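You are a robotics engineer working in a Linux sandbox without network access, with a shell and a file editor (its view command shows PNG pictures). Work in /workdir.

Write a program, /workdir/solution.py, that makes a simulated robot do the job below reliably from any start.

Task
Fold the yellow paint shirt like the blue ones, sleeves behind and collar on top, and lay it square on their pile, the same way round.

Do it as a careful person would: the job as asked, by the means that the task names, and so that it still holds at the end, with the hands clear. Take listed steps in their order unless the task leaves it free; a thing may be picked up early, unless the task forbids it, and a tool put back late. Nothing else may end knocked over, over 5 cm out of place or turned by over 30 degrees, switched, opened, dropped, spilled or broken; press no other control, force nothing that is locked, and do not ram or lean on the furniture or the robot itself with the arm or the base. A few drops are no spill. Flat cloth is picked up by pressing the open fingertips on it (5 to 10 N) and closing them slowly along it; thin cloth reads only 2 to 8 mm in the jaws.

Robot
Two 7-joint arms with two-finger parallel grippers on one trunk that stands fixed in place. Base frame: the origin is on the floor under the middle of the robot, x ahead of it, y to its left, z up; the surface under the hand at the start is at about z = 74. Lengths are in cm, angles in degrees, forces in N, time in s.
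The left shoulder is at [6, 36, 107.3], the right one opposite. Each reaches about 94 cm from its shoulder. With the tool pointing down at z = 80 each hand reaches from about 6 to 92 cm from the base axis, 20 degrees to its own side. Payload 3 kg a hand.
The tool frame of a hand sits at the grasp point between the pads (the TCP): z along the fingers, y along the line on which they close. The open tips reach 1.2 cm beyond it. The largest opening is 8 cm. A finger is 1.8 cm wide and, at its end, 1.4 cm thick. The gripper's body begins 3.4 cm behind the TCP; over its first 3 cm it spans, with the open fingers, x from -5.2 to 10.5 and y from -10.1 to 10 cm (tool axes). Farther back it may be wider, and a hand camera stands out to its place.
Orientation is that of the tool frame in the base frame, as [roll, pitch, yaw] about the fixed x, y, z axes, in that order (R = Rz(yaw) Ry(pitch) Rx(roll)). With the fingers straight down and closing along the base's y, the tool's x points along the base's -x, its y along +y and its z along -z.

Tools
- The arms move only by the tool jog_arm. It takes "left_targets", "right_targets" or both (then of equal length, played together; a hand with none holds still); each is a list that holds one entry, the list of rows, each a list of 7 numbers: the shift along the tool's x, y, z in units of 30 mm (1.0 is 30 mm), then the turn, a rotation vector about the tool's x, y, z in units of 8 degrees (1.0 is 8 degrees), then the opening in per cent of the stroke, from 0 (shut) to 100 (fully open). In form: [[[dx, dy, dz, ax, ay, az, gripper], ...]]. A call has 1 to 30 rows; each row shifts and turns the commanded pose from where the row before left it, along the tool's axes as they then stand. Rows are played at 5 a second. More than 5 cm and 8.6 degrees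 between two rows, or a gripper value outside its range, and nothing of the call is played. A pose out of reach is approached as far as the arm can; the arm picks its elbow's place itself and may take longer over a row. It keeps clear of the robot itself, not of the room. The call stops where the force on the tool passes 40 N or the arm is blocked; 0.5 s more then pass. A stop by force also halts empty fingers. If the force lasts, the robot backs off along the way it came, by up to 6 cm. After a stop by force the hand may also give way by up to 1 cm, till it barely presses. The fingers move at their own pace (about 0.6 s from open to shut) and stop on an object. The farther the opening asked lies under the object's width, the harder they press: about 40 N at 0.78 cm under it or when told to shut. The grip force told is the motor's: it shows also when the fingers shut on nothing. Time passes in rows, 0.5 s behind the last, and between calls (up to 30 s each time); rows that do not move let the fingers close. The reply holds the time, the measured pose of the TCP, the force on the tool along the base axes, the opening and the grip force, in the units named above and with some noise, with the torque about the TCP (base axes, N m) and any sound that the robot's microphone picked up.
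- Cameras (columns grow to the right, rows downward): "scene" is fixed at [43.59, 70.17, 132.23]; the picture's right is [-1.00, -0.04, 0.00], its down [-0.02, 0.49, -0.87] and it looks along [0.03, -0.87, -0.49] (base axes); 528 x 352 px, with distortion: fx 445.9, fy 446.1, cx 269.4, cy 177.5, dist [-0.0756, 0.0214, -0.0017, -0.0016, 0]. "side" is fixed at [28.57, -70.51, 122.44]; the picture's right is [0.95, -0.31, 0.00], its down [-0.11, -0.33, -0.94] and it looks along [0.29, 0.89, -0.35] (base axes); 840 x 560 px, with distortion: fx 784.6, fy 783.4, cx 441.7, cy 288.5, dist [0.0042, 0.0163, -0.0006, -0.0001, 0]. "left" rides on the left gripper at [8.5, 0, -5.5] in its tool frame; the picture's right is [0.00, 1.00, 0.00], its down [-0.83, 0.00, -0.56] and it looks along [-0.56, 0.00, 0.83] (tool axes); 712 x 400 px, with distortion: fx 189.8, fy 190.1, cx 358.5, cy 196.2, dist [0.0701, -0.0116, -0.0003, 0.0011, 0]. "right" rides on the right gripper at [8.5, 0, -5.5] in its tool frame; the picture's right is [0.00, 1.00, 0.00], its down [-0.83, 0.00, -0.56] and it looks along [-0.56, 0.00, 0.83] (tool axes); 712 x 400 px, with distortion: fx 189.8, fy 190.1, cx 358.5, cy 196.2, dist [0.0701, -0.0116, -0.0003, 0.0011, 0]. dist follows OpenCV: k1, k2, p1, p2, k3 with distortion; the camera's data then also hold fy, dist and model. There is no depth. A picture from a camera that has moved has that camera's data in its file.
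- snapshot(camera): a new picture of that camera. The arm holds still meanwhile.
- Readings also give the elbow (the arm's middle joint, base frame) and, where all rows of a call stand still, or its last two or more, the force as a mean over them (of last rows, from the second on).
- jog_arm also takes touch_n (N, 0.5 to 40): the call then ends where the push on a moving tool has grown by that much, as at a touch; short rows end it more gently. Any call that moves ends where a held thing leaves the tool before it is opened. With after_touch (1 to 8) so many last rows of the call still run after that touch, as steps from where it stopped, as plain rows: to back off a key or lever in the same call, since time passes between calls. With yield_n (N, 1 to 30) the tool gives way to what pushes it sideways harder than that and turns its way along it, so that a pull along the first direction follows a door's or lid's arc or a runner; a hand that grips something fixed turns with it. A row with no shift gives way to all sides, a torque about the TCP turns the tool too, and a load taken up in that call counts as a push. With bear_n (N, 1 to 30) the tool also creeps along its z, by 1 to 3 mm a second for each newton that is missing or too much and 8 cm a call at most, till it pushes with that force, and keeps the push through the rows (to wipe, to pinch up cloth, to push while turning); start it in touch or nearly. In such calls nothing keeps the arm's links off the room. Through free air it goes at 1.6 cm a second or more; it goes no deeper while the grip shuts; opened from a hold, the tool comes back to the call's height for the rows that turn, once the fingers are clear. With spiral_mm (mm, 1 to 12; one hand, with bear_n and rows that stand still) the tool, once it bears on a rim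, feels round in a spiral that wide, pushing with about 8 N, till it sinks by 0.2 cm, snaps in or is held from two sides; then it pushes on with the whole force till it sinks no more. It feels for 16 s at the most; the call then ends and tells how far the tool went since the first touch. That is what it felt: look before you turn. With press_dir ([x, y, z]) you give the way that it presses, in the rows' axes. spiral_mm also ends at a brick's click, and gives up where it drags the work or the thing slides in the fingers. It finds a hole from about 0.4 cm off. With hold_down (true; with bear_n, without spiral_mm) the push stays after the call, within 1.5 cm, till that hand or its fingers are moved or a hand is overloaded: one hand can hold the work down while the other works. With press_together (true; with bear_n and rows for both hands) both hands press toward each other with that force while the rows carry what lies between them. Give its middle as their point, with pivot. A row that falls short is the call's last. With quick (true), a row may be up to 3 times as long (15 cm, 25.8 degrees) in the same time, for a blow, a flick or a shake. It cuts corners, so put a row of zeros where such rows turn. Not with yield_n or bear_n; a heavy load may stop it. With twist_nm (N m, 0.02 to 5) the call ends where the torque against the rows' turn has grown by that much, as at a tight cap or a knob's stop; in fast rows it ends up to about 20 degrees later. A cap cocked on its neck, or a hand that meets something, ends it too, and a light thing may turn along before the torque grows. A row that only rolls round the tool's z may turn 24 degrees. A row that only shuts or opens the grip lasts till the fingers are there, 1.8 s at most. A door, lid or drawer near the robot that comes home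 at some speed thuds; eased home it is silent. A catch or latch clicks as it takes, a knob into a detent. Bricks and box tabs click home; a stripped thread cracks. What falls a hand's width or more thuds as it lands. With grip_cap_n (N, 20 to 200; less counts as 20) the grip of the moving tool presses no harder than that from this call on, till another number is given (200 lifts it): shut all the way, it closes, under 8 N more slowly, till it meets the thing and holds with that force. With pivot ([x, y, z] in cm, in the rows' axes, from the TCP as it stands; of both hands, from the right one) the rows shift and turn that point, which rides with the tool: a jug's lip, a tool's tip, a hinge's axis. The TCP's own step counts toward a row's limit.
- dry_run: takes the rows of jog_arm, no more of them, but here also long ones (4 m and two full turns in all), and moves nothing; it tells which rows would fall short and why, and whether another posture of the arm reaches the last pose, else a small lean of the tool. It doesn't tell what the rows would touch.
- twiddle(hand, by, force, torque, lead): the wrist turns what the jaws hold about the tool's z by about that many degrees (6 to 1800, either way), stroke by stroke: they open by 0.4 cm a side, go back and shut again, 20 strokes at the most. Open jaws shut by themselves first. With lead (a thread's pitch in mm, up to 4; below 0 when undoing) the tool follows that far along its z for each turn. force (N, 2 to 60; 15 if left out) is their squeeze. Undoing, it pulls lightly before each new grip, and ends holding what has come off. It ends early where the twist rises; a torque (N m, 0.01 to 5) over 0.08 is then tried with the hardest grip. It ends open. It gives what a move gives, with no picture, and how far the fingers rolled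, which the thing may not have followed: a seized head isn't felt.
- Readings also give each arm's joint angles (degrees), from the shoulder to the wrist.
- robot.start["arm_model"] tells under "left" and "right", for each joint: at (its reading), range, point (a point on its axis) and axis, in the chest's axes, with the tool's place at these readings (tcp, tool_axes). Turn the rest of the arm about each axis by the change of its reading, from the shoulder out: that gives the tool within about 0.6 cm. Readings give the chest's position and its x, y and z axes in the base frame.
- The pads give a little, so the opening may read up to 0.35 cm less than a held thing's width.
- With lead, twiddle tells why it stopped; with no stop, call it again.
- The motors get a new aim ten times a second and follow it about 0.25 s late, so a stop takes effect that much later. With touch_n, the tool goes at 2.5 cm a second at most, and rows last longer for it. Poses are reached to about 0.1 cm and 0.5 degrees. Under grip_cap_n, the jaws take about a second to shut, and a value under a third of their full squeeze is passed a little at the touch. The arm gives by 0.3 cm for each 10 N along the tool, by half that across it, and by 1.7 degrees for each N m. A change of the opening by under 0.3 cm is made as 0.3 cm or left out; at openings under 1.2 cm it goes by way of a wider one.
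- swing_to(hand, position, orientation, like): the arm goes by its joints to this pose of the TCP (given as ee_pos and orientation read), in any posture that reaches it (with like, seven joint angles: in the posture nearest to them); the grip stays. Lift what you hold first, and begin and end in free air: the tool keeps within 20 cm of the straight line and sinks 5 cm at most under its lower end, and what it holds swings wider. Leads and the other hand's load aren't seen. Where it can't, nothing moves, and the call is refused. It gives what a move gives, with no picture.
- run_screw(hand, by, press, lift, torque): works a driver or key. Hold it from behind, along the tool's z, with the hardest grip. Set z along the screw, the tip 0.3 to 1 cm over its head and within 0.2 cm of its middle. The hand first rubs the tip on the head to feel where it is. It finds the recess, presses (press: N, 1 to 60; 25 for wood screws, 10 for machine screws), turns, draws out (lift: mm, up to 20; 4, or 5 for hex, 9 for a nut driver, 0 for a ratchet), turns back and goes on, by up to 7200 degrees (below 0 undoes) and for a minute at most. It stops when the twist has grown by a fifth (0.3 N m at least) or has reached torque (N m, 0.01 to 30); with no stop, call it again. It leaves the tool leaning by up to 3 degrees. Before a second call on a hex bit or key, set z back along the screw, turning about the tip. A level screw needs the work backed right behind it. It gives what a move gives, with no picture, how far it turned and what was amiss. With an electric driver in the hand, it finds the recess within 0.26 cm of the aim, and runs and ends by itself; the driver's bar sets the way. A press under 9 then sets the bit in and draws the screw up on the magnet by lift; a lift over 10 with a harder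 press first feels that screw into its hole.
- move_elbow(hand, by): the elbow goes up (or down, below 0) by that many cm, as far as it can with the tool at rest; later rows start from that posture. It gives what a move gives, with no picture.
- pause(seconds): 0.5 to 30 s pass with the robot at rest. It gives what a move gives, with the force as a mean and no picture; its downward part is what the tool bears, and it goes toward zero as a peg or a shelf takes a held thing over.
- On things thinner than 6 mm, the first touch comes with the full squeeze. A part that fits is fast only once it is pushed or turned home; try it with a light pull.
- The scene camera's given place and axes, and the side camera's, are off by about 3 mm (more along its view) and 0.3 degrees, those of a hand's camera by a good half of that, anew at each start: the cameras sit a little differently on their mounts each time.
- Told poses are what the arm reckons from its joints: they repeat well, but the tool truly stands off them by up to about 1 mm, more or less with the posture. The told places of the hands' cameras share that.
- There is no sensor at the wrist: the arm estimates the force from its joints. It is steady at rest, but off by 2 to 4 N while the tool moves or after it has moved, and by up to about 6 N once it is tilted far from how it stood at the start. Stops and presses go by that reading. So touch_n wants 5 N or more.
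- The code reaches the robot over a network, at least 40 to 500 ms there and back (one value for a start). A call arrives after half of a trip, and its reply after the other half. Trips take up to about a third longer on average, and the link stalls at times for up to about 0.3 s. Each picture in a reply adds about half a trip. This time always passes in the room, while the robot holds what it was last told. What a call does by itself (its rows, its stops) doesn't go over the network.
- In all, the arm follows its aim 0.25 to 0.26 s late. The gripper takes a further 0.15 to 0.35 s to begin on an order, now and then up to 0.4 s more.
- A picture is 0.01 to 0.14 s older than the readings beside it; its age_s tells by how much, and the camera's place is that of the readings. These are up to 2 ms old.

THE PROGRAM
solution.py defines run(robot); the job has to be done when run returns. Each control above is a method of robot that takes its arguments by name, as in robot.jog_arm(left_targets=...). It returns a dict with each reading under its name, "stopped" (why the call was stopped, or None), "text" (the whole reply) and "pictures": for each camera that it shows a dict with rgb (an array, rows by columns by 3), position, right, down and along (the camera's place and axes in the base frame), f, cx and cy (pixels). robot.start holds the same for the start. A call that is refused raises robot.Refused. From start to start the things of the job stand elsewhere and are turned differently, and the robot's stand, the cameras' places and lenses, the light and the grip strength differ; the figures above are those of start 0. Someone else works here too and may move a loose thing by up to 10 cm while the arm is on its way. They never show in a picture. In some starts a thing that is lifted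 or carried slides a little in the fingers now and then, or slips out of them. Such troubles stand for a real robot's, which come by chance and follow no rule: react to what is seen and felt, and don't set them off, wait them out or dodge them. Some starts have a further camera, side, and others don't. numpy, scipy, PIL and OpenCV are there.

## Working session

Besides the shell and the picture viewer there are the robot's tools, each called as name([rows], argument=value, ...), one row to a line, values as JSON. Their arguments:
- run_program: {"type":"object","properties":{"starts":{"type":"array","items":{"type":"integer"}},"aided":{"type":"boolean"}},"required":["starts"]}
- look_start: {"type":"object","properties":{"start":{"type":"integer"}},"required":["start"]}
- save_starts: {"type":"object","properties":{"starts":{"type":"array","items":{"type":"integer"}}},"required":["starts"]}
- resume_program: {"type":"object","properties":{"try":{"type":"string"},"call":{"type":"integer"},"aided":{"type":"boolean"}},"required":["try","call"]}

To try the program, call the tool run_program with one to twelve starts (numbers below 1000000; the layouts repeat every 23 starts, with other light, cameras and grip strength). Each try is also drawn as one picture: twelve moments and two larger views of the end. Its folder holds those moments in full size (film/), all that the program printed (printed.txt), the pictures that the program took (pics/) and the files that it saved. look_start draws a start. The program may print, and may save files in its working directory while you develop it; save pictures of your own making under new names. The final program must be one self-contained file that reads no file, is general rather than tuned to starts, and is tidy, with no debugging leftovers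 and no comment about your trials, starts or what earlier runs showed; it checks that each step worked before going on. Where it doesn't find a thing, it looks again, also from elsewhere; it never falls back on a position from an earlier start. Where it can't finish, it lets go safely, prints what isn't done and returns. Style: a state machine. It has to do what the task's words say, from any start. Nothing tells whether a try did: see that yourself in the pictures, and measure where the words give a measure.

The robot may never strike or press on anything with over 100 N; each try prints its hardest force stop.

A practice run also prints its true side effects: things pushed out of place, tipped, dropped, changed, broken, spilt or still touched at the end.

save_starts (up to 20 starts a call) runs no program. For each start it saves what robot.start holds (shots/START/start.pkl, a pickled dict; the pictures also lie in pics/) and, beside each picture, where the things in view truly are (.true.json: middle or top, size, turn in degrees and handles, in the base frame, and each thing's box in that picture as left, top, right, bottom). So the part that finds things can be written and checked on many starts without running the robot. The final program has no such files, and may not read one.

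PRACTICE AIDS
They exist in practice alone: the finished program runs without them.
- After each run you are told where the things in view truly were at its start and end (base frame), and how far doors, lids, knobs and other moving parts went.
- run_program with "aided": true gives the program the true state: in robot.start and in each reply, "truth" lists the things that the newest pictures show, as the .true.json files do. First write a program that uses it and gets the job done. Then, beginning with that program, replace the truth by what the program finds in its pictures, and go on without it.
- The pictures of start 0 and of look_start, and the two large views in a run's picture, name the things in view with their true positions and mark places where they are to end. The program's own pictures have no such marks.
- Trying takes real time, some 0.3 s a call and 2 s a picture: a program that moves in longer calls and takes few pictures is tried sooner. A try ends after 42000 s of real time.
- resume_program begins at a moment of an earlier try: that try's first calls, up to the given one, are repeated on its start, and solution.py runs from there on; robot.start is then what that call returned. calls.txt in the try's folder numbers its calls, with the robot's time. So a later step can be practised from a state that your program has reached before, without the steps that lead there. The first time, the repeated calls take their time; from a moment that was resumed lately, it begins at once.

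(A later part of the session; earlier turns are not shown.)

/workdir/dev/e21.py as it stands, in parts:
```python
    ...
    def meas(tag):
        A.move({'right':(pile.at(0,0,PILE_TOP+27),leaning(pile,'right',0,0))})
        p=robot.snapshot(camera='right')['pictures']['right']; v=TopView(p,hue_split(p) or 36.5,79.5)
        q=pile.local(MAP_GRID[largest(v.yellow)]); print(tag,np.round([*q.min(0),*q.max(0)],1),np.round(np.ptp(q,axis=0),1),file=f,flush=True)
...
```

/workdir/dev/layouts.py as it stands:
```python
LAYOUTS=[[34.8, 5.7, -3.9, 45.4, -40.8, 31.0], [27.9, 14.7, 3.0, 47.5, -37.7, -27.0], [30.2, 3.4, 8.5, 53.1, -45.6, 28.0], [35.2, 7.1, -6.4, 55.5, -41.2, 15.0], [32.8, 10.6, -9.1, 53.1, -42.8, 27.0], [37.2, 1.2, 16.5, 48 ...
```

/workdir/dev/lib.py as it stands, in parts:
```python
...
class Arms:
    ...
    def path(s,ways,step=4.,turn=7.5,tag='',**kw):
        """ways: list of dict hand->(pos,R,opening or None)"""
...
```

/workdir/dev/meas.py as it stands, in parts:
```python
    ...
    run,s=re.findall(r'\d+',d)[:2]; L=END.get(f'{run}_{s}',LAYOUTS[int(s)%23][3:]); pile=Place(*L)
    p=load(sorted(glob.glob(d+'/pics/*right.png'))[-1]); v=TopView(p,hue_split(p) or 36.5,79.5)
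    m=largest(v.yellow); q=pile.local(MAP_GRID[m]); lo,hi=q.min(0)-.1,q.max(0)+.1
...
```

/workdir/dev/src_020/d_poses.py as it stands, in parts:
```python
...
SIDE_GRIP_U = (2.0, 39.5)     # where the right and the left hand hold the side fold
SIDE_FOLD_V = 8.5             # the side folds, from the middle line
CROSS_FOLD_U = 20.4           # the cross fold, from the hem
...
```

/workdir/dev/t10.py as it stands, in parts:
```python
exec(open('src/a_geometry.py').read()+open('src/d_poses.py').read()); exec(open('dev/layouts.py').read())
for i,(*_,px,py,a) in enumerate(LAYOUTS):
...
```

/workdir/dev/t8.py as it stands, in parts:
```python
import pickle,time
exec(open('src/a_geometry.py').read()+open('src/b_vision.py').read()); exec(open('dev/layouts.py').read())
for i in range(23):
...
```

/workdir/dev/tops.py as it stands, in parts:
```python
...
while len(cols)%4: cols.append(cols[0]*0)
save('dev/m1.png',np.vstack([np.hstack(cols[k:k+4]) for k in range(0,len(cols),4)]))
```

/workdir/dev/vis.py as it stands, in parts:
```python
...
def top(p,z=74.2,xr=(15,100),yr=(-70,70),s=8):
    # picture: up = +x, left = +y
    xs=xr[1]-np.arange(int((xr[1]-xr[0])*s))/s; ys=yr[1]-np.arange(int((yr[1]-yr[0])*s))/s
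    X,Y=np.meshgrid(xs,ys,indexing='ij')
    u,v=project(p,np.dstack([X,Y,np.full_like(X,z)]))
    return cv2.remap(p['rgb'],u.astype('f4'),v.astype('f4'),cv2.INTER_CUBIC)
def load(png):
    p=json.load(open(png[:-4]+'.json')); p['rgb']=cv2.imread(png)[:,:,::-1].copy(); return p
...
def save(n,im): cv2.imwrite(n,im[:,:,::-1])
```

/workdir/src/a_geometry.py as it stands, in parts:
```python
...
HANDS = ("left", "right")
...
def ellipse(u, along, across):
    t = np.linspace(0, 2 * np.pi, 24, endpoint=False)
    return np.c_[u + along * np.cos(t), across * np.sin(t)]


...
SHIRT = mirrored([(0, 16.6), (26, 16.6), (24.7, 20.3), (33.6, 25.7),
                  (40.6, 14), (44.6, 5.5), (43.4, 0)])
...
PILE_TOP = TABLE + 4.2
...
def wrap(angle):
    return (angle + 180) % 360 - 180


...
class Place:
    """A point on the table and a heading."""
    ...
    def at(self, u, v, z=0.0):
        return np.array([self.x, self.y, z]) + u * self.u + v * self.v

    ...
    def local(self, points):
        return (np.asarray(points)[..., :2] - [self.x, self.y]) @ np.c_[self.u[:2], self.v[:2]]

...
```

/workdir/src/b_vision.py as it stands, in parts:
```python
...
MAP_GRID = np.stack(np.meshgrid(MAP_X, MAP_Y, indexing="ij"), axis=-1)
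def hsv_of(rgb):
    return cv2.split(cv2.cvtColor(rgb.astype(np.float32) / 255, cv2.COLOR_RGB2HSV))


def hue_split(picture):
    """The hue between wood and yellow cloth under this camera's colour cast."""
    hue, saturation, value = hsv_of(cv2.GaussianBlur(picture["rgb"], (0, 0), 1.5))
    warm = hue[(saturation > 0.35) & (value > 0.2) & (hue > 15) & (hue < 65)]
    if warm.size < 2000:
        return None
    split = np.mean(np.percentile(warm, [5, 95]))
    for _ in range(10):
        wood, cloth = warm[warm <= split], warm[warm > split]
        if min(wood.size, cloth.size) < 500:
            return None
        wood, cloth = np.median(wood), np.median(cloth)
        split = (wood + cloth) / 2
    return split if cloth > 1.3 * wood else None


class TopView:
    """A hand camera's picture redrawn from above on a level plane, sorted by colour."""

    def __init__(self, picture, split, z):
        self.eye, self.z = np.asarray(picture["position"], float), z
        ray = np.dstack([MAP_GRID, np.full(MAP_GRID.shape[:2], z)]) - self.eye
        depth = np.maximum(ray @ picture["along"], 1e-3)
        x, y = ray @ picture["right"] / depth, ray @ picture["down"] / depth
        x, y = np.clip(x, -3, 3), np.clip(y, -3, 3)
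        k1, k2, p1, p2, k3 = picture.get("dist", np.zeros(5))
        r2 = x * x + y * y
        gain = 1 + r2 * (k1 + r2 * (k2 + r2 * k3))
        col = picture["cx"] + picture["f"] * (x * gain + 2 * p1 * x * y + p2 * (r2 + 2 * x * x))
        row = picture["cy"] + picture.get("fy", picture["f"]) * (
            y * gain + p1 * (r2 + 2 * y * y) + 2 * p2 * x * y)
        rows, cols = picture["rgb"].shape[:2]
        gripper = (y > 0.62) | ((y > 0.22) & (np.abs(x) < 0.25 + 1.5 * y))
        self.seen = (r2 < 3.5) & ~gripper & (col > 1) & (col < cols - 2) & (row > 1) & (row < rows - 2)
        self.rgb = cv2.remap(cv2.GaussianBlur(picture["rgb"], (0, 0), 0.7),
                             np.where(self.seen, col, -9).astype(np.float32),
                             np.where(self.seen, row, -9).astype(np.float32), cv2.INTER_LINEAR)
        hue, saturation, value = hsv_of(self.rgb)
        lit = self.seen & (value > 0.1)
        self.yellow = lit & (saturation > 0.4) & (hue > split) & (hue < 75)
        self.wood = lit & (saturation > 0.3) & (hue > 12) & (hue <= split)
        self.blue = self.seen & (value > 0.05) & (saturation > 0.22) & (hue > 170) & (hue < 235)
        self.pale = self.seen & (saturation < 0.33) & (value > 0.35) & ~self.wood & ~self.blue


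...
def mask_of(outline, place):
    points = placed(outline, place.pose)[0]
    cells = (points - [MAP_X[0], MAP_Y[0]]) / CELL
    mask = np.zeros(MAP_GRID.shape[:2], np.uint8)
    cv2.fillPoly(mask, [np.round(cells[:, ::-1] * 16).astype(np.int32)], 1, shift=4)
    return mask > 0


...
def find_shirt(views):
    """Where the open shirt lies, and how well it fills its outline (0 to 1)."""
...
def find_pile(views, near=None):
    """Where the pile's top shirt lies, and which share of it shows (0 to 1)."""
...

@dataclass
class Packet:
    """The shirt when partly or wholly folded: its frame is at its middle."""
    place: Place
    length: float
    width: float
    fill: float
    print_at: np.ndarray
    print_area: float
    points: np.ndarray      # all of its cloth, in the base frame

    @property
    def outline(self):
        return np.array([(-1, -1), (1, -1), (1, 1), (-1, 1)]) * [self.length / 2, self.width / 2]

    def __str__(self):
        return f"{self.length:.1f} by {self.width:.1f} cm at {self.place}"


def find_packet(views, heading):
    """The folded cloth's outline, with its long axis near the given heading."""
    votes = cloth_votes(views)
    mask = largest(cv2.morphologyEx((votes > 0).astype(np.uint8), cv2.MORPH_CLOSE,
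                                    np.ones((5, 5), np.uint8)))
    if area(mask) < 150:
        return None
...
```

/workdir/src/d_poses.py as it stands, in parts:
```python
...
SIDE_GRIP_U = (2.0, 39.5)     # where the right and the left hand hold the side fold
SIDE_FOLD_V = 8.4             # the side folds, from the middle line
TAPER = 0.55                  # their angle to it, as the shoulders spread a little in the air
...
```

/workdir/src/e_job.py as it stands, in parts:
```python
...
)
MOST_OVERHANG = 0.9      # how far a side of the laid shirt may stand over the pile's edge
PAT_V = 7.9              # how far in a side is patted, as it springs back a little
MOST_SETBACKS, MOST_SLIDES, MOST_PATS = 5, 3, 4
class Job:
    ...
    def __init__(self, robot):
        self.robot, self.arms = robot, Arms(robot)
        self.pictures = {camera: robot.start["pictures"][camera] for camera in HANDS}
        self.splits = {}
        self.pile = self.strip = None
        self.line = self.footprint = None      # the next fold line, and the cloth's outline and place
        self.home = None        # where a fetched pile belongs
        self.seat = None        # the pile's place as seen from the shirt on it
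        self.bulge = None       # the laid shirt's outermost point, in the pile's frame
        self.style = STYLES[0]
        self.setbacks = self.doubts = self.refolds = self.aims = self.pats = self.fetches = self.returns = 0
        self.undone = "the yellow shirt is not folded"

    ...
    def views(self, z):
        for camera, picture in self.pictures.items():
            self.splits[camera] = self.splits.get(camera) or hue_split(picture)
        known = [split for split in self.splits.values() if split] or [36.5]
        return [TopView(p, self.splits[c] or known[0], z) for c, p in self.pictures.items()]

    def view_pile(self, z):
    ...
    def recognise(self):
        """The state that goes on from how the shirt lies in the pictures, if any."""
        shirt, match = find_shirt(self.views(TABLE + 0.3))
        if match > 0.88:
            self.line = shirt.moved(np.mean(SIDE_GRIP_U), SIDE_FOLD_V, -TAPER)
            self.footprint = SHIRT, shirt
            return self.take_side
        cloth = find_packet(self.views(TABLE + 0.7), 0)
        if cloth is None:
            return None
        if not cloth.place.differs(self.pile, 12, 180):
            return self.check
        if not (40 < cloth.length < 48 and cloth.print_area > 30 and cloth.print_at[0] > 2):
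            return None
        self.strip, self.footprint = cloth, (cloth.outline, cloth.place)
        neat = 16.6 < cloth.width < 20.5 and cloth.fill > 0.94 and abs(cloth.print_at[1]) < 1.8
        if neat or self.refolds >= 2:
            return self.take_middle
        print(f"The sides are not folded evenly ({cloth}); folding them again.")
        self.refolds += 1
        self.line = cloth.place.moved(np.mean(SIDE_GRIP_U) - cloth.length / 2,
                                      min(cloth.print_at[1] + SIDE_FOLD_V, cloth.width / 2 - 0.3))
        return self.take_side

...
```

save_starts(starts=[7001,7002,7003,7004,7005,7006,7007,7008,7009,7010,7011,7012,7013,7014,7015,7016,7017,7018,7019,7020])

```text
shots/7001: start.pkl, pics/000_scene.true.json, pics/000_right.true.json, pics/000_left.true.json, pics/000_side.true.json
shots/7002: start.pkl, pics/000_scene.true.json, pics/000_right.true.json, pics/000_left.true.json, pics/000_side.true.json
shots/7003: start.pkl, pics/000_scene.true.json, pics/000_right.true.json, pics/000_left.true.json, pics/000_side.true.json
shots/7004: start.pkl, pics/000_scene.true.json, pics/000_right.true.json, pics/000_left.true.json, pics/000_side.true.json
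shots/7005: start.pkl, pics/000_scene.true.json, pics/000_right.true.json, pics/000_left.true.json, pics/000_side.true.json
shots/7006: start.pkl, pics/000_scene.true.json, pics/000_right.true.json, pics/000_left.true.json, pics/000_side.true.json
shots/7007: start.pkl, pics/000_scene.true.json, pics/000_right.true.json, pics/000_left.true.json, pics/000_side.true.json
shots/7008: start.pkl, pics/000_scene.true.json, pics/000_right.true.json, pics/000_left.true.json, pics/000_side.true.json
shots/7009: start.pkl, pics/000_scene.true.json, pics/000_right.true.json, pics/000_left.true.json, pics/000_side.true.json
shots/7010: start.pkl, pics/000_scene.true.json, pics/000_right.true.json, pics/000_left.true.json, pics/000_side.true.json
shots/7011: start.pkl, pics/000_scene.true.json, pics/000_right.true.json, pics/000_left.true.json, pics/000_side.true.json
shots/7012: start.pkl, pics/000_scene.true.json, pics/000_right.true.json, pics/000_left.true.json, pics/000_side.true.json
shots/7013: start.pkl, pics/000_scene.true.json, pics/000_right.true.json, pics/000_left.true.json, pics/000_side.true.json
shots/7014: start.pkl, pics/000_scene.true.json, pics/000_right.true.json, pics/000_left.true.json, pics/000_side.true.json
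shots/7015: start.pkl, pics/000_scene.true.json, pics/000_right.true.json, pics/000_left.true.json, pics/000_side.true.json
shots/7016: start.pkl, pics/000_scene.true.json, pics/000_right.true.json, pics/000_left.true.json, pics/000_side.true.json
shots/7017: start.pkl, pics/000_scene.true.json, pics/000_right.true.json, pics/000_left.true.json, pics/000_side.true.json
shots/7018: start.pkl, pics/000_scene.true.json, pics/000_right.true.json, pics/000_left.true.json, pics/000_side.true.json
shots/7019: start.pkl, pics/000_scene.true.json, pics/000_right.true.json, pics/000_left.true.json, pics/000_side.true.json
shots/7020: start.pkl, pics/000_scene.true.json, pics/000_right.true.json, pics/000_left.true.json, pics/000_side.true.json
```

save_starts(starts=[7021,7022,7023,7024,7025,7026,7027,7028,7029,7030,7031,7032,7033,7034,7035,7036,7037,7038,7039,7040])

```text
shots/7021: start.pkl, pics/000_scene.true.json, pics/000_right.true.json, pics/000_left.true.json, pics/000_side.true.json
shots/7022: start.pkl, pics/000_scene.true.json, pics/000_right.true.json, pics/000_left.true.json, pics/000_side.true.json
shots/7023: start.pkl, pics/000_scene.true.json, pics/000_right.true.json, pics/000_left.true.json, pics/000_side.true.json
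shots/7024: start.pkl, pics/000_scene.true.json, pics/000_right.true.json, pics/000_left.true.json, pics/000_side.true.json
shots/7025: start.pkl, pics/000_scene.true.json, pics/000_right.true.json, pics/000_left.true.json, pics/000_side.true.json
shots/7026: start.pkl, pics/000_scene.true.json, pics/000_right.true.json, pics/000_left.true.json, pics/000_side.true.json
shots/7027: start.pkl, pics/000_scene.true.json, pics/000_right.true.json, pics/000_left.true.json, pics/000_side.true.json
shots/7028: start.pkl, pics/000_scene.true.json, pics/000_right.true.json, pics/000_left.true.json, pics/000_side.true.json
shots/7029: start.pkl, pics/000_scene.true.json, pics/000_right.true.json, pics/000_left.true.json, pics/000_side.true.json
shots/7030: start.pkl, pics/000_scene.true.json, pics/000_right.true.json, pics/000_left.true.json, pics/000_side.true.json
shots/7031: start.pkl, pics/000_scene.true.json, pics/000_right.true.json, pics/000_left.true.json, pics/000_side.true.json
shots/7032: start.pkl, pics/000_scene.true.json, pics/000_right.true.json, pics/000_left.true.json, pics/000_side.true.json
shots/7033: start.pkl, pics/000_scene.true.json, pics/000_right.true.json, pics/000_left.true.json, pics/000_side.true.json
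shots/7034: start.pkl, pics/000_scene.true.json, pics/000_right.true.json, pics/000_left.true.json, pics/000_side.true.json
shots/7035: start.pkl, pics/000_scene.true.json, pics/000_right.true.json, pics/000_left.true.json, pics/000_side.true.json
shots/7036: start.pkl, pics/000_scene.true.json, pics/000_right.true.json, pics/000_left.true.json, pics/000_side.true.json
shots/7037: start.pkl, pics/000_scene.true.json, pics/000_right.true.json, pics/000_left.true.json, pics/000_side.true.json
shots/7038: start.pkl, pics/000_scene.true.json, pics/000_right.true.json, pics/000_left.true.json, pics/000_side.true.json
shots/7039: start.pkl, pics/000_scene.true.json, pics/000_right.true.json, pics/000_left.true.json, pics/000_side.true.json
shots/7040: start.pkl, pics/000_scene.true.json, pics/000_right.true.json, pics/000_left.true.json, pics/000_side.true.json
```

save_starts(starts=[7041,7042,7043,7044,7045,7046,7047,7048,7049,7050,7051,7052,7053,7054,7055,7056,7057,7058,7059,7060])

```text
shots/7041: start.pkl, pics/000_scene.true.json, pics/000_right.true.json, pics/000_left.true.json, pics/000_side.true.json
shots/7042: start.pkl, pics/000_scene.true.json, pics/000_right.true.json, pics/000_left.true.json, pics/000_side.true.json
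shots/7043: start.pkl, pics/000_scene.true.json, pics/000_right.true.json, pics/000_left.true.json, pics/000_side.true.json
shots/7044: start.pkl, pics/000_scene.true.json, pics/000_right.true.json, pics/000_left.true.json, pics/000_side.true.json
shots/7045: start.pkl, pics/000_scene.true.json, pics/000_right.true.json, pics/000_left.true.json, pics/000_side.true.json
shots/7046: start.pkl, pics/000_scene.true.json, pics/000_right.true.json, pics/000_left.true.json, pics/000_side.true.json
shots/7047: start.pkl, pics/000_scene.true.json, pics/000_right.true.json, pics/000_left.true.json, pics/000_side.true.json
shots/7048: start.pkl, pics/000_scene.true.json, pics/000_right.true.json, pics/000_left.true.json, pics/000_side.true.json
shots/7049: start.pkl, pics/000_scene.true.json, pics/000_right.true.json, pics/000_left.true.json, pics/000_side.true.json
shots/7050: start.pkl, pics/000_scene.true.json, pics/000_right.true.json, pics/000_left.true.json, pics/000_side.true.json
shots/7051: start.pkl, pics/000_scene.true.json, pics/000_right.true.json, pics/000_left.true.json, pics/000_side.true.json
shots/7052: start.pkl, pics/000_scene.true.json, pics/000_right.true.json, pics/000_left.true.json, pics/000_side.true.json
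shots/7053: start.pkl, pics/000_scene.true.json, pics/000_right.true.json, pics/000_left.true.json, pics/000_side.true.json
shots/7054: start.pkl, pics/000_scene.true.json, pics/000_right.true.json, pics/000_left.true.json, pics/000_side.true.json
shots/7055: start.pkl, pics/000_scene.true.json, pics/000_right.true.json, pics/000_left.true.json, pics/000_side.true.json
shots/7056: start.pkl, pics/000_scene.true.json, pics/000_right.true.json, pics/000_left.true.json, pics/000_side.true.json
shots/7057: start.pkl, pics/000_scene.true.json, pics/000_right.true.json, pics/000_left.true.json, pics/000_side.true.json
shots/7058: start.pkl, pics/000_scene.true.json, pics/000_right.true.json, pics/000_left.true.json, pics/000_side.true.json
shots/7059: start.pkl, pics/000_scene.true.json, pics/000_right.true.json, pics/000_left.true.json, pics/000_side.true.json
shots/7060: start.pkl, pics/000_scene.true.json, pics/000_right.true.json, pics/000_left.true.json, pics/000_side.true.json
```

```bash
cd /workdir; ls shots/7001 shots/7001/pics; cat shots/7001/pics/000_left.true.json | head -c 1500
```

```text
shots/7001:
pics
start.pkl

shots/7001/pics:
000_left.json
000_left.png
000_left.true.json
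000_right.json
000_right.png
000_right.true.json
000_scene.json
000_scene.png
000_scene.true.json
000_side.json
000_side.png
000_side.true.json
{"time_s": 0.0, "things": [{"name": "yellow paint shirt", "centre": [56.3, 12.5, 74.2], "corners": [[28.9, 4.5, 74.2], [58.7, -15.1, 74.3], [75.5, 32.5, 74.3], [40.0, 35.9, 74.2]], "top_z": 74.9, "own_corners": [[40.0, 35.9, 74.2], [28.9, 4.5, 74.2], [58.7, -15.1, 74.3], [75.5, 32.5, 74.3]], "lies_open": 1.0, "neck": [75.4, 5.8, 74.2], "box": [124, -17, 398, 247]}, {"name": "folded blue paint shirt", "centre": [47.5, -37.7, 77.1], "size": [18.9, 22.9, 2.1], "yaw": -90.0, "tilt": 0, "foot_top_z": [76.1, 78.2], "box": [-22, 120, 33, 184]}, {"name": "folded blue paint shirt", "centre": [48.5, -37.4, 75.0], "size": [18.9, 22.9, 2.1], "yaw": -93.0, "tilt": 0, "foot_top_z": [73.8, 76.2], "box": [-22, 91, 53, 182]}]}
```

```bash
cd /workdir && cat > dev/t14.py <<'E'
import sys,glob,json,re; sys.path.insert(0,'dev')
from vis import load
import numpy as np
from multiprocessing import Pool
ns={}; exec(''.join(open(f'src/{n}.py').read() for n in ('a_geometry','b_vision')),ns); globals().update({k:v for k,v in ns.items() if not k.startswith('__')})
exec(open('dev/layouts.py').read())
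def one(d):
    s=int(re.findall(r'\d+',d)[-1]); L=LAYOUTS[s%23]; sh,pl=Place(*L[:3]),Place(*L[3:])
    P=[load(f'{d}/pics/000_{c}.png') for c in HANDS]; sp=[hue_split(p) for p in P]; kn=[x for x in sp if x] or [36.5]
    V=lambda z:[TopView(p,x or kn[0],z) for p,x in zip(P,sp)]
    a,m=find_shirt(V(74.3)); b,k=find_pile(V(PILE_TOP-.7))
    out=[s,m,*sh.local(a.at(0,0)),wrap(a.heading-sh.heading),k,*(pl.local(b.at(0,0)) if b else (9,9)),wrap(b.heading-pl.heading) if b else 99]
    st=[]
    er=lambda m,k:cv2.erode(m.astype('u1'),np.ones((k,k),'u1'))>0
    for v,vp,x in zip(V(74.3),V(78),sp):
        h,sa,va=hsv_of(v.rgb); hp,spp,vap=hsv_of(vp.rgb)
        pr=mask_of(ellipse(29,5.5,6.5),sh); body=er(mask_of(SHIRT,sh)&~pr,7)&v.seen
        prt=mask_of(ellipse(32,1.2,3),sh)&v.seen
        wood=~er(~mask_of(SHIRT,sh),41)&er(~mask_of(SHIRT,sh),9)&v.seen&(MAP_GRID[...,0]>33)&(MAP_GRID[...,0]<75)
        bl=mask_of(ellipse(5,2.5,6),pl)&vp.seen
        pc=lambda a,m,q:np.percentile(a[m],q) if m.sum()>20 else np.nan
        st.append([x or np.nan,pc(h,wood,50),pc(h,wood,97),pc(h,body,3),pc(h,body,50),pc(sa,wood,3),pc(sa,body,3),pc(sa,prt,50),pc(h,prt,50),pc(hp,bl,50),pc(spp,bl,10),pc(vap,bl,10),pc(va,body,3),pc(va,prt,50)])
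    return out,st
if __name__=='__main__':
    ds=sorted(glob.glob('shots/*'))+[d for d in sorted(glob.glob('runs/02[013]_*'))]
    R=Pool(8).map(one,ds); O=np.array([r[0] for r in R]); S=np.array([r[1] for r in R])
    np.set_printoptions(precision=2,suppress=True,linewidth=200)
    print('start match du dv da shown du dv da'); print(np.percentile(O,[0,5,50,95,100],axis=0))
    print('split woodh50 woodh97 yelh3 yelh50 woods3 yels3 prints printh blueh blues bluev yelv3 printv'); print(np.nanpercentile(S.reshape(-1,S.shape[-1]),[0,5,50,95,100],axis=0))
    print('no split',np.isnan(S[...,0]).sum(0),len(S))
    for i in np.argsort(O[:,1])[:4]: print(O[i],S[i])
    print('warmest'); 
    for i in np.argsort(-np.nanmax(S[...,7],1))[:6]: print(O[i],S[i][:,7])
E
time python3 dev/t14.py 2>&1 | grep -v Warn
```

```text
start match du dv da shown du dv da
[[     0.        0.98     -0.64     -0.72     -0.88      0.15     -0.46     -1.11    -81.88]
 [     5.9       0.98     -0.29     -0.42     -0.41      0.24     -0.32     -0.43     -2.48]
 [  7003.        0.98     -0.06     -0.       -0.03      0.73      0.04      0.03     -0.32]
 [  7056.1       0.99      0.25      0.3       0.38      0.93      0.45      0.43      2.12]
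 [460015.        0.99      0.39      0.69      0.75      0.94      1.39      0.68     85.18]]
split woodh50 woodh97 yelh3 yelh50 woods3 yels3 prints printh blueh blues bluev yelv3 printv
[[ 32.82  26.09  27.21  37.06  39.07   0.27   0.48   0.     0.   202.7    0.28   0.29   0.35   0.61]
 [ 33.96  26.73  28.23  38.77  40.96   0.33   0.54   0.06  32.49 206.05   0.33   0.36   0.44   0.77]
 [ 36.22  28.52  30.34  41.93  43.9    0.4    0.59   0.14  39.81 208.24   0.42   0.44   0.56   0.88]
 [ 39.29  30.78  32.84  45.35  47.57   0.47   0.63   0.23  60.   210.9    0.5    0.54   0.67   1.  ]
 [ 42.84  33.91  36.34  48.7   51.58   0.53   0.67   0.29 180.   211.94   0.51   0.63   0.73   1.  ]]
no split [0 0] 119
[ 6.    0.98 -0.09  0.19  0.1   0.28 -0.05  0.68 -2.07] [[ 36.02  27.95  30.    42.77  43.96   0.36   0.56   0.11  36.      nan    nan    nan   0.6    0.91]
 [ 37.45  28.7   30.39  44.68  46.     0.32   0.54   0.07  45.   210.4    0.5    0.55   0.62   0.96]]
[1167.      0.98    0.39   -0.12    0.12    0.93    0.3     0.06   -0.9 ] [[ 39.68  31.53  33.53  45.71  47.73   0.4    0.57   0.1   57.14    nan    nan    nan   0.5    0.8 ]
 [ 36.86  29.47  31.08  42.27  44.46   0.45   0.6    0.16  40.59 208.06   0.4    0.5    0.53   0.83]]
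[18.    0.98 -0.13  0.3  -0.1   0.58  0.01 -0.02 -0.68] [[ 36.06  28.18  29.55  40.45  43.73   0.4    0.58   0.16  37.61    nan    nan    nan   0.52   0.85]
 [ 36.83  29.    30.42  42.07  44.37   0.4    0.58   0.15  40.   208.09   0.42   0.39   0.46   0.78]]
[4607.      0.98   -0.06    0.04   -0.38    0.86    0.18    0.41    3.45] [[ 38.96  30.55  32.81  44.78  46.96   0.36   0.57   0.08  60.      nan    nan    nan   0.45   0.78]
 [ 32.99  26.67  28.04  37.06  39.07   0.49   0.66   0.29  34.05 202.7    0.28   0.34   0.6    1.  ]]
warmest
[4607.      0.98   -0.06    0.04   -0.38    0.86    0.18    0.41    3.45] [0.08 0.29]
[7018.      0.98    0.12    0.01   -0.15    0.91    0.04   -0.1    -1.4 ] [0.18 0.28]
[1155.      0.99    0.08    0.34   -0.1     0.74    0.05    0.16    1.07] [0.27 0.2 ]
[14.    0.99  0.2   0.08 -0.1   0.77 -0.12 -0.    0.28] [0.19 0.26]
[7058.      0.99    0.12   -0.04   -0.18    0.5    -0.01    0.01   -0.3 ] [0.26 0.22]
[241.     0.98   0.01   0.     0.22   0.91  -0.14  -0.12  -0.47] [0.15 0.25]
real	0m13.611s
user	0m24.912s
sys	0m1.708s
```

```bash
cd /workdir && cat > dev/t15.py <<'E'
import sys,glob,json,re; sys.path.insert(0,'dev')
from vis import load
import numpy as np
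from multiprocessing import Pool
ns={}; exec(''.join(open(f'src/{n}.py').read() for n in ('a_geometry','b_vision')),ns); globals().update({k:v for k,v in ns.items() if not k.startswith('__')})
def one(f):
    p=load(f); rgb=cv2.GaussianBlur(p['rgb'],(0,0),1.5); sp=hue_split(p)
    if not sp: return [np.nan]*15
    h,s,v=hsv_of(rgb); w=(s>.35)&(v>.2)&(h>15)&(h<65)
    blue=(s>.25)&(h>190)&(h<225)&(v>.25)
    m=lambda k:np.median(rgb[k],0) if k.sum()>300 else np.full(3,np.nan)
    R,C=rgb.shape[:2]; pr=(s<.35)&(v>.7)&(cv2.morphologyEx((w&(h>sp)).astype('u1'),cv2.MORPH_CLOSE,np.ones((61,61),'u1'))>0)
    return [*np.median(rgb[-25:-3,C//4:3*C//4].reshape(-1,3),0),*m(w&(h<=sp)),*m(w&(h>sp)),*m(blue),*m(pr)]
if __name__=='__main__':
    fs=sorted(glob.glob('shots/*/pics/*[tf]t.png')+glob.glob('shots/*/pics/*right.png')+glob.glob('runs/02[013]_*/pics/*left.png')+glob.glob('runs/02[013]_*/pics/*right.png'))
    A=np.array(Pool(8).map(one,fs)).reshape(len(fs),5,3); np.set_printoptions(precision=2,suppress=True,linewidth=200)
    print(len(fs),np.isnan(A[:,0,0]).sum()); print(np.nanmedian(A,0))
    def hs(X):
        X=X/np.nanmax(X,-1,keepdims=True); r=cv2.cvtColor(np.nan_to_num(X).astype('f4'),cv2.COLOR_RGB2HSV); r[np.isnan(X[...,0])]=np.nan; return r
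    for name,g in (('none',np.ones_like(A[:,0])),('body',np.nanmedian(A[:,0],0)/A[:,0]),('wood',np.nanmedian(A[:,1],0)/A[:,1]),('yel',np.nanmedian(A[:,2],0)/A[:,2])):
        H=hs(A*g[:,None]); print(name)
        for k,n in enumerate(('body','wood','yellow','blue','print')): print('  ',n.ljust(7),'hue',np.nanpercentile(H[:,k,0],[0,1,50,99,100]),'sat',np.nanpercentile(H[:,k,1],[0,1,50,99,100]))
E
python3 dev/t15.py 2>&1 | grep -v Warn
```

```text
  X=X/np.nanmax(X,-1,keepdims=True); r=cv2.cvtColor(np.nan_to_num(X).astype('f4'),cv2.COLOR_RGB2HSV); r[np.isnan(X[...,0])]=np.nan; return r
664 19
[[119. 106.  95.]
 [142. 103.  69.]
 [177. 147.  67.]
 [ 75. 102. 126.]
 [221. 208. 186.]]
none
   body    hue [  0.     7.03  28.97 180.   351.43] sat [0.01 0.02 0.19 0.39 0.43]
   wood    hue [25.6  25.87 28.42 32.41 34.14] sat [0.42 0.44 0.52 0.58 0.61]
   yellow  hue [35.58 37.39 43.22 48.7  52.12] sat [0.51 0.54 0.62 0.72 0.75]
   blue    hue [200.   202.23 208.7  222.39 223.75] sat [0.27 0.28 0.41 0.58 0.63]
   print   hue [  0.    26.84  37.32  72.17 320.  ] sat [0.   0.03 0.16 0.29 0.32]
body
   body    hue [27.5 27.5 27.5 27.5 27.5] sat [0.2 0.2 0.2 0.2 0.2]
   wood    hue [19.38 23.89 27.79 31.31 34.38] sat [0.23 0.29 0.52 0.59 0.61]
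   yellow  hue [36.81 37.33 42.58 46.63 48.6 ] sat [0.47 0.51 0.63 0.69 0.71]
   blue    hue [200.45 202.8  209.   223.98 225.55] sat [0.23 0.27 0.4  0.57 0.61]
   print   hue [ 13.36  25.63  35.28 231.7  302.16] sat [0.01 0.03 0.17 0.31 0.34]
wood
   body    hue [  0.33   7.14  26.9  321.75 353.47] sat [0.04 0.05 0.18 0.45 0.49]
   wood    hue [27.95 27.95 27.95 27.95 27.95] sat [0.51 0.51 0.51 0.51 0.51]
   yellow  hue [33.25 36.77 43.08 44.75 45.05] sat [0.56 0.57 0.62 0.74 0.77]
   blue    hue [197.88 201.8  209.34 223.37 224.96] sat [0.17 0.21 0.41 0.56 0.62]
   print   hue [ 12.66  26.08  34.99  63.03 113.8 ] sat [0.05 0.07 0.15 0.32 0.39]
yel
   body    hue [  0.45  10.55  30.68 330.39 350.02] sat [0.01 0.03 0.19 0.39 0.43]
   wood    hue [17.25 25.84 28.79 34.3  38.46] sat [0.2  0.3  0.52 0.57 0.58]
   yellow  hue [43.64 43.64 43.64 43.64 43.64] sat [0.62 0.62 0.62 0.62 0.62]
   blue    hue [182.51 196.56 207.91 222.64 223.47] sat [0.18 0.23 0.41 0.61 0.64]
   print   hue [ 23.53  29.51  37.94 199.97 223.86] sat [0.03 0.07 0.16 0.27 0.28]
```

```bash
cd /workdir && python3 - <<'E'
def sub(fn, a, b):
    s=open(fn).read(); assert s.count(a)==1,(fn,a,s.count(a)); open(fn,'w').write(s.replace(a,b))
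s=open('src/b_vision.py').read()
a=s.index('def hue_split'); b=s.index('class TopView')
s=s[:a]+'''@dataclass
class Tint:
    """The limits between colours under one camera's colour cast."""
    hue: float = 36.5               # between wood and yellow cloth
    saturation: float = 0.31        # between white things and wood


def tint_of(picture):
    """The colour limits, if the picture shows both wood and yellow cloth."""
    hue, saturation, value = hsv_of(cv2.GaussianBlur(picture["rgb"], (0, 0), 1.5))
    warm = (saturation > 0.35) & (value > 0.2) & (hue > 15) & (hue < 65)
    hue, saturation = hue[warm], saturation[warm]
    if hue.size < 2000:
        return None
    split = np.mean(np.percentile(hue, [5, 95]))
    for _ in range(10):
        wood, cloth = hue[hue <= split], hue[hue > split]
        if min(wood.size, cloth.size) < 500:
            return None
        wood, cloth = np.median(wood), np.median(cloth)
        split = (wood + cloth) / 2
    return Tint(split, 0.6 * np.median(saturation[hue <= split])) if cloth > 1.3 * wood else None


'''+s[b:]
open('src/b_vision.py','w').write(s)
sub('src/b_vision.py','def __init__(self, picture, split, z):','def __init__(self, picture, tint, z):')
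sub('src/b_vision.py','''        self.yellow = lit & (saturation > 0.4) & (hue > split) & (hue < 75)
        self.wood = lit & (saturation > 0.3) & (hue > 12) & (hue <= split)
        self.blue = self.seen & (value > 0.05) & (saturation > 0.22) & (hue > 170) & (hue < 235)
        self.pale = self.seen & (saturation < 0.33) & (value > 0.35) & ~self.wood & ~self.blue
''','''        self.yellow = lit & (saturation > tint.saturation + 0.09) & (hue > tint.hue) & (hue < 75)
        self.wood = lit & (saturation > tint.saturation) & (hue > 12) & (hue <= tint.hue)
        self.blue = self.seen & (value > 0.05) & (saturation > 0.2) & (hue > 170) & (hue < 235)
        self.pale = self.seen & (value > 0.35) & (saturation <= tint.saturation) & ~self.blue
''')
sub('src/e_job.py','''            self.splits[camera] = self.splits.get(camera) or hue_split(picture)
        known = [split for split in self.splits.values() if split] or [36.5]
        return [TopView(p, self.splits[c] or known[0], z) for c, p in self.pictures.items()]
''','''            self.tints[camera] = self.tints.get(camera) or tint_of(picture)
        return [TopView(p, self.tints[c] or Tint(), z) for c, p in self.pictures.items()]
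''')
sub('src/e_job.py','self.splits = {}','self.tints = {}')
sub('src/e_job.py','abs(cloth.print_at[1]) < 1.8','cloth.print_at[1] > -1.8')
sub('src/e_job.py','MOST_OVERHANG = 0.9 ','MOST_OVERHANG = 1.1 ')
sub('src/e_job.py','PAT_V = 7.9 ','PAT_V = 8.2 ')
sub('src/d_poses.py','SIDE_FOLD_V = 8.4 ','SIDE_FOLD_V = 8.5 ')
sub('dev/meas.py','hue_split(p) or 36.5','tint_of(p) or Tint()')
E
cat > dev/t16.py <<'E'
# replay the vision calls of finished runs with the present code
import sys,glob,json,re; sys.path.insert(0,'dev')
from vis import load
import numpy as np
from multiprocessing import Pool
ns={}; exec(''.join(open(f'src/{n}.py').read() for n in ('a_geometry','b_vision')),ns); globals().update({k:v for k,v in ns.items() if not k.startswith('__')})
exec(open('dev/layouts.py').read())
def one(d):
    s=int(re.findall(r'\d+',d)[-1]); L=LAYOUTS[s%23]; sh,pl=Place(*L[:3]),Place(*L[3:])
    T={c:tint_of(load(f'{d}/pics/000_{c}.png')) for c in HANDS}
    V=lambda fs,z:[TopView(load(f),T[f.split('_')[-1][:-4]],z) for f in fs]
    st=[f'{d}/pics/000_{c}.png' for c in HANDS]
    a,m=find_shirt(V(st,74.3)); b,k=find_pile(V(st,PILE_TOP-.7))
    out=[s,m,*sh.local(a.at(0,0)),wrap(a.heading-sh.heading),k,*pl.local(b.at(0,0)),wrap(b.heading-pl.heading)]
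    ex=[np.nan]*13
    if 'runs' in d and s%23 not in (14,15):
        fl=sorted(glob.glob(d+'/pics/*left.png')); fr=sorted(glob.glob(d+'/pics/*right.png'))
        pair=lambda f:[f,min(x for x in fr if x>f)]
        b,k=find_pile(V(pair(fl[-1]),PILE_TOP-.7),pl)
        q=find_packet(V(pair(fl[-2]),74.7),0); e=find_packet(V(fr[-1:],79.4),pl.heading)
        ex=[k,*pl.local(b.at(0,0)),wrap(b.heading-pl.heading),q.width,q.length,q.fill,q.print_area,e.fill,e.print_area,*e.print_at,T['right'].saturation]
    return out+ex
if __name__=='__main__':
    ds=sorted(glob.glob('shots/*'))+sorted(glob.glob('runs/02[013]_*'))
    O=np.array(Pool(8).map(one,ds)); np.set_printoptions(precision=2,suppress=True,linewidth=200)
    print('start match du dv da shown du dv da'); print(np.percentile(O[:,:9],[0,5,50,95,100],axis=0))
    for lo,hi in ((0,.5),(.5,.7),(.7,.85),(.85,1)):
        k=(O[:,5]>lo)&(O[:,5]<=hi); print(lo,hi,k.sum(),O[k,6:9].mean(0),O[k,6:9].std(0),np.abs(O[k,6:9]).max(0))
    print('aim shown du dv da | strip w l fill print | end fill print u v sat'); print(np.nanpercentile(O[:,9:],[0,5,50,95,100],axis=0)); print(np.nanmean(O[:,9:13],0),np.nanstd(O[:,9:13],0))
E
python3 dev/t16.py
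```

```text
start match du dv da shown du dv da
[[     0.        0.97     -0.64     -0.72     -0.88      0.15     -0.42     -1.11    -81.72]
 [     5.9       0.98     -0.29     -0.42     -0.4       0.24     -0.28     -0.42     -2.48]
 [  7003.        0.98     -0.06      0.01      0.        0.74      0.04      0.03     -0.38]
 [  7056.1       0.99      0.25      0.26      0.4       0.93      0.46      0.43      2.09]
 [460015.        0.99      0.39      0.69      0.75      0.94      1.4       0.68     85.33]]
0 0.5 28 [0.23 0.08 1.94] [ 0.42  0.38 27.09] [ 1.4   1.11 85.33]
0.5 0.7 23 [0.04 0.08 0.12] [0.22 0.19 0.99] [0.42 0.51 2.75]
0.7 0.85 22 [ 0.02 -0.06 -0.21] [0.16 0.24 0.83] [0.33 0.56 2.55]
0.85 1 46 [ 0.04 -0.06 -0.46] [0.2  0.19 1.34] [0.55 0.5  3.6 ]
aim shown du dv da | strip w l fill print | end fill print u v sat
[[  0.66  -0.15  -0.1   -3.32  16.97  27.91   0.77   0.     0.91 104.88  -2.94  -0.64   0.28]
 [  0.67  -0.09  -0.05  -1.68  17.16  35.25   0.9   37.24   0.94 106.77  -2.85  -0.36   0.29]
 [  0.72   0.07   0.32   1.09  17.72  43.22   0.99  98.91   0.97 111.97  -2.3    0.31   0.32]
 [  0.77   0.19   0.65   3.14  57.93  43.86   1.   105.72   0.98 118.07  -1.87   1.09   0.34]
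 [  0.8    0.21   0.72   3.22  89.86  43.9    1.01 107.56   0.98 120.31  -1.82   2.96   0.37]]
[0.72 0.06 0.31 1.01] [0.03 0.1  0.22 1.5 ]
```

```bash
cd /workdir && cat > dev/t17.py <<'E'
import sys,glob,json,re; sys.path.insert(0,'dev')
from vis import *
ims=[]
for s in range(23):
    a=top(load(f'shots/{s}/pics/000_left.png'),74,(10,100),(-70,75),2.6); b=top(load(f'shots/{s}/pics/000_right.png'),74,(10,100),(-70,75),2.6)
    im=a.copy(); k=int((75+12)*2.6); im[:,k:]=b[:,k:]
    P=lambda x,y:(int((75-y)*2.6),int((100-x)*2.6))
    cv2.rectangle(im,P(29,45),P(74.5,-10),(255,0,0),1); cv2.putText(im,str(s),(3,14),0,.5,(0,255,0)); ims.append(im)
ims+= [ims[0]*0]*2
save('dev/m1.png',np.vstack([np.hstack(ims[k:k+5]) for k in range(0,25,5)]))
E
python3 dev/t17.py
```

```text
(no output)
```

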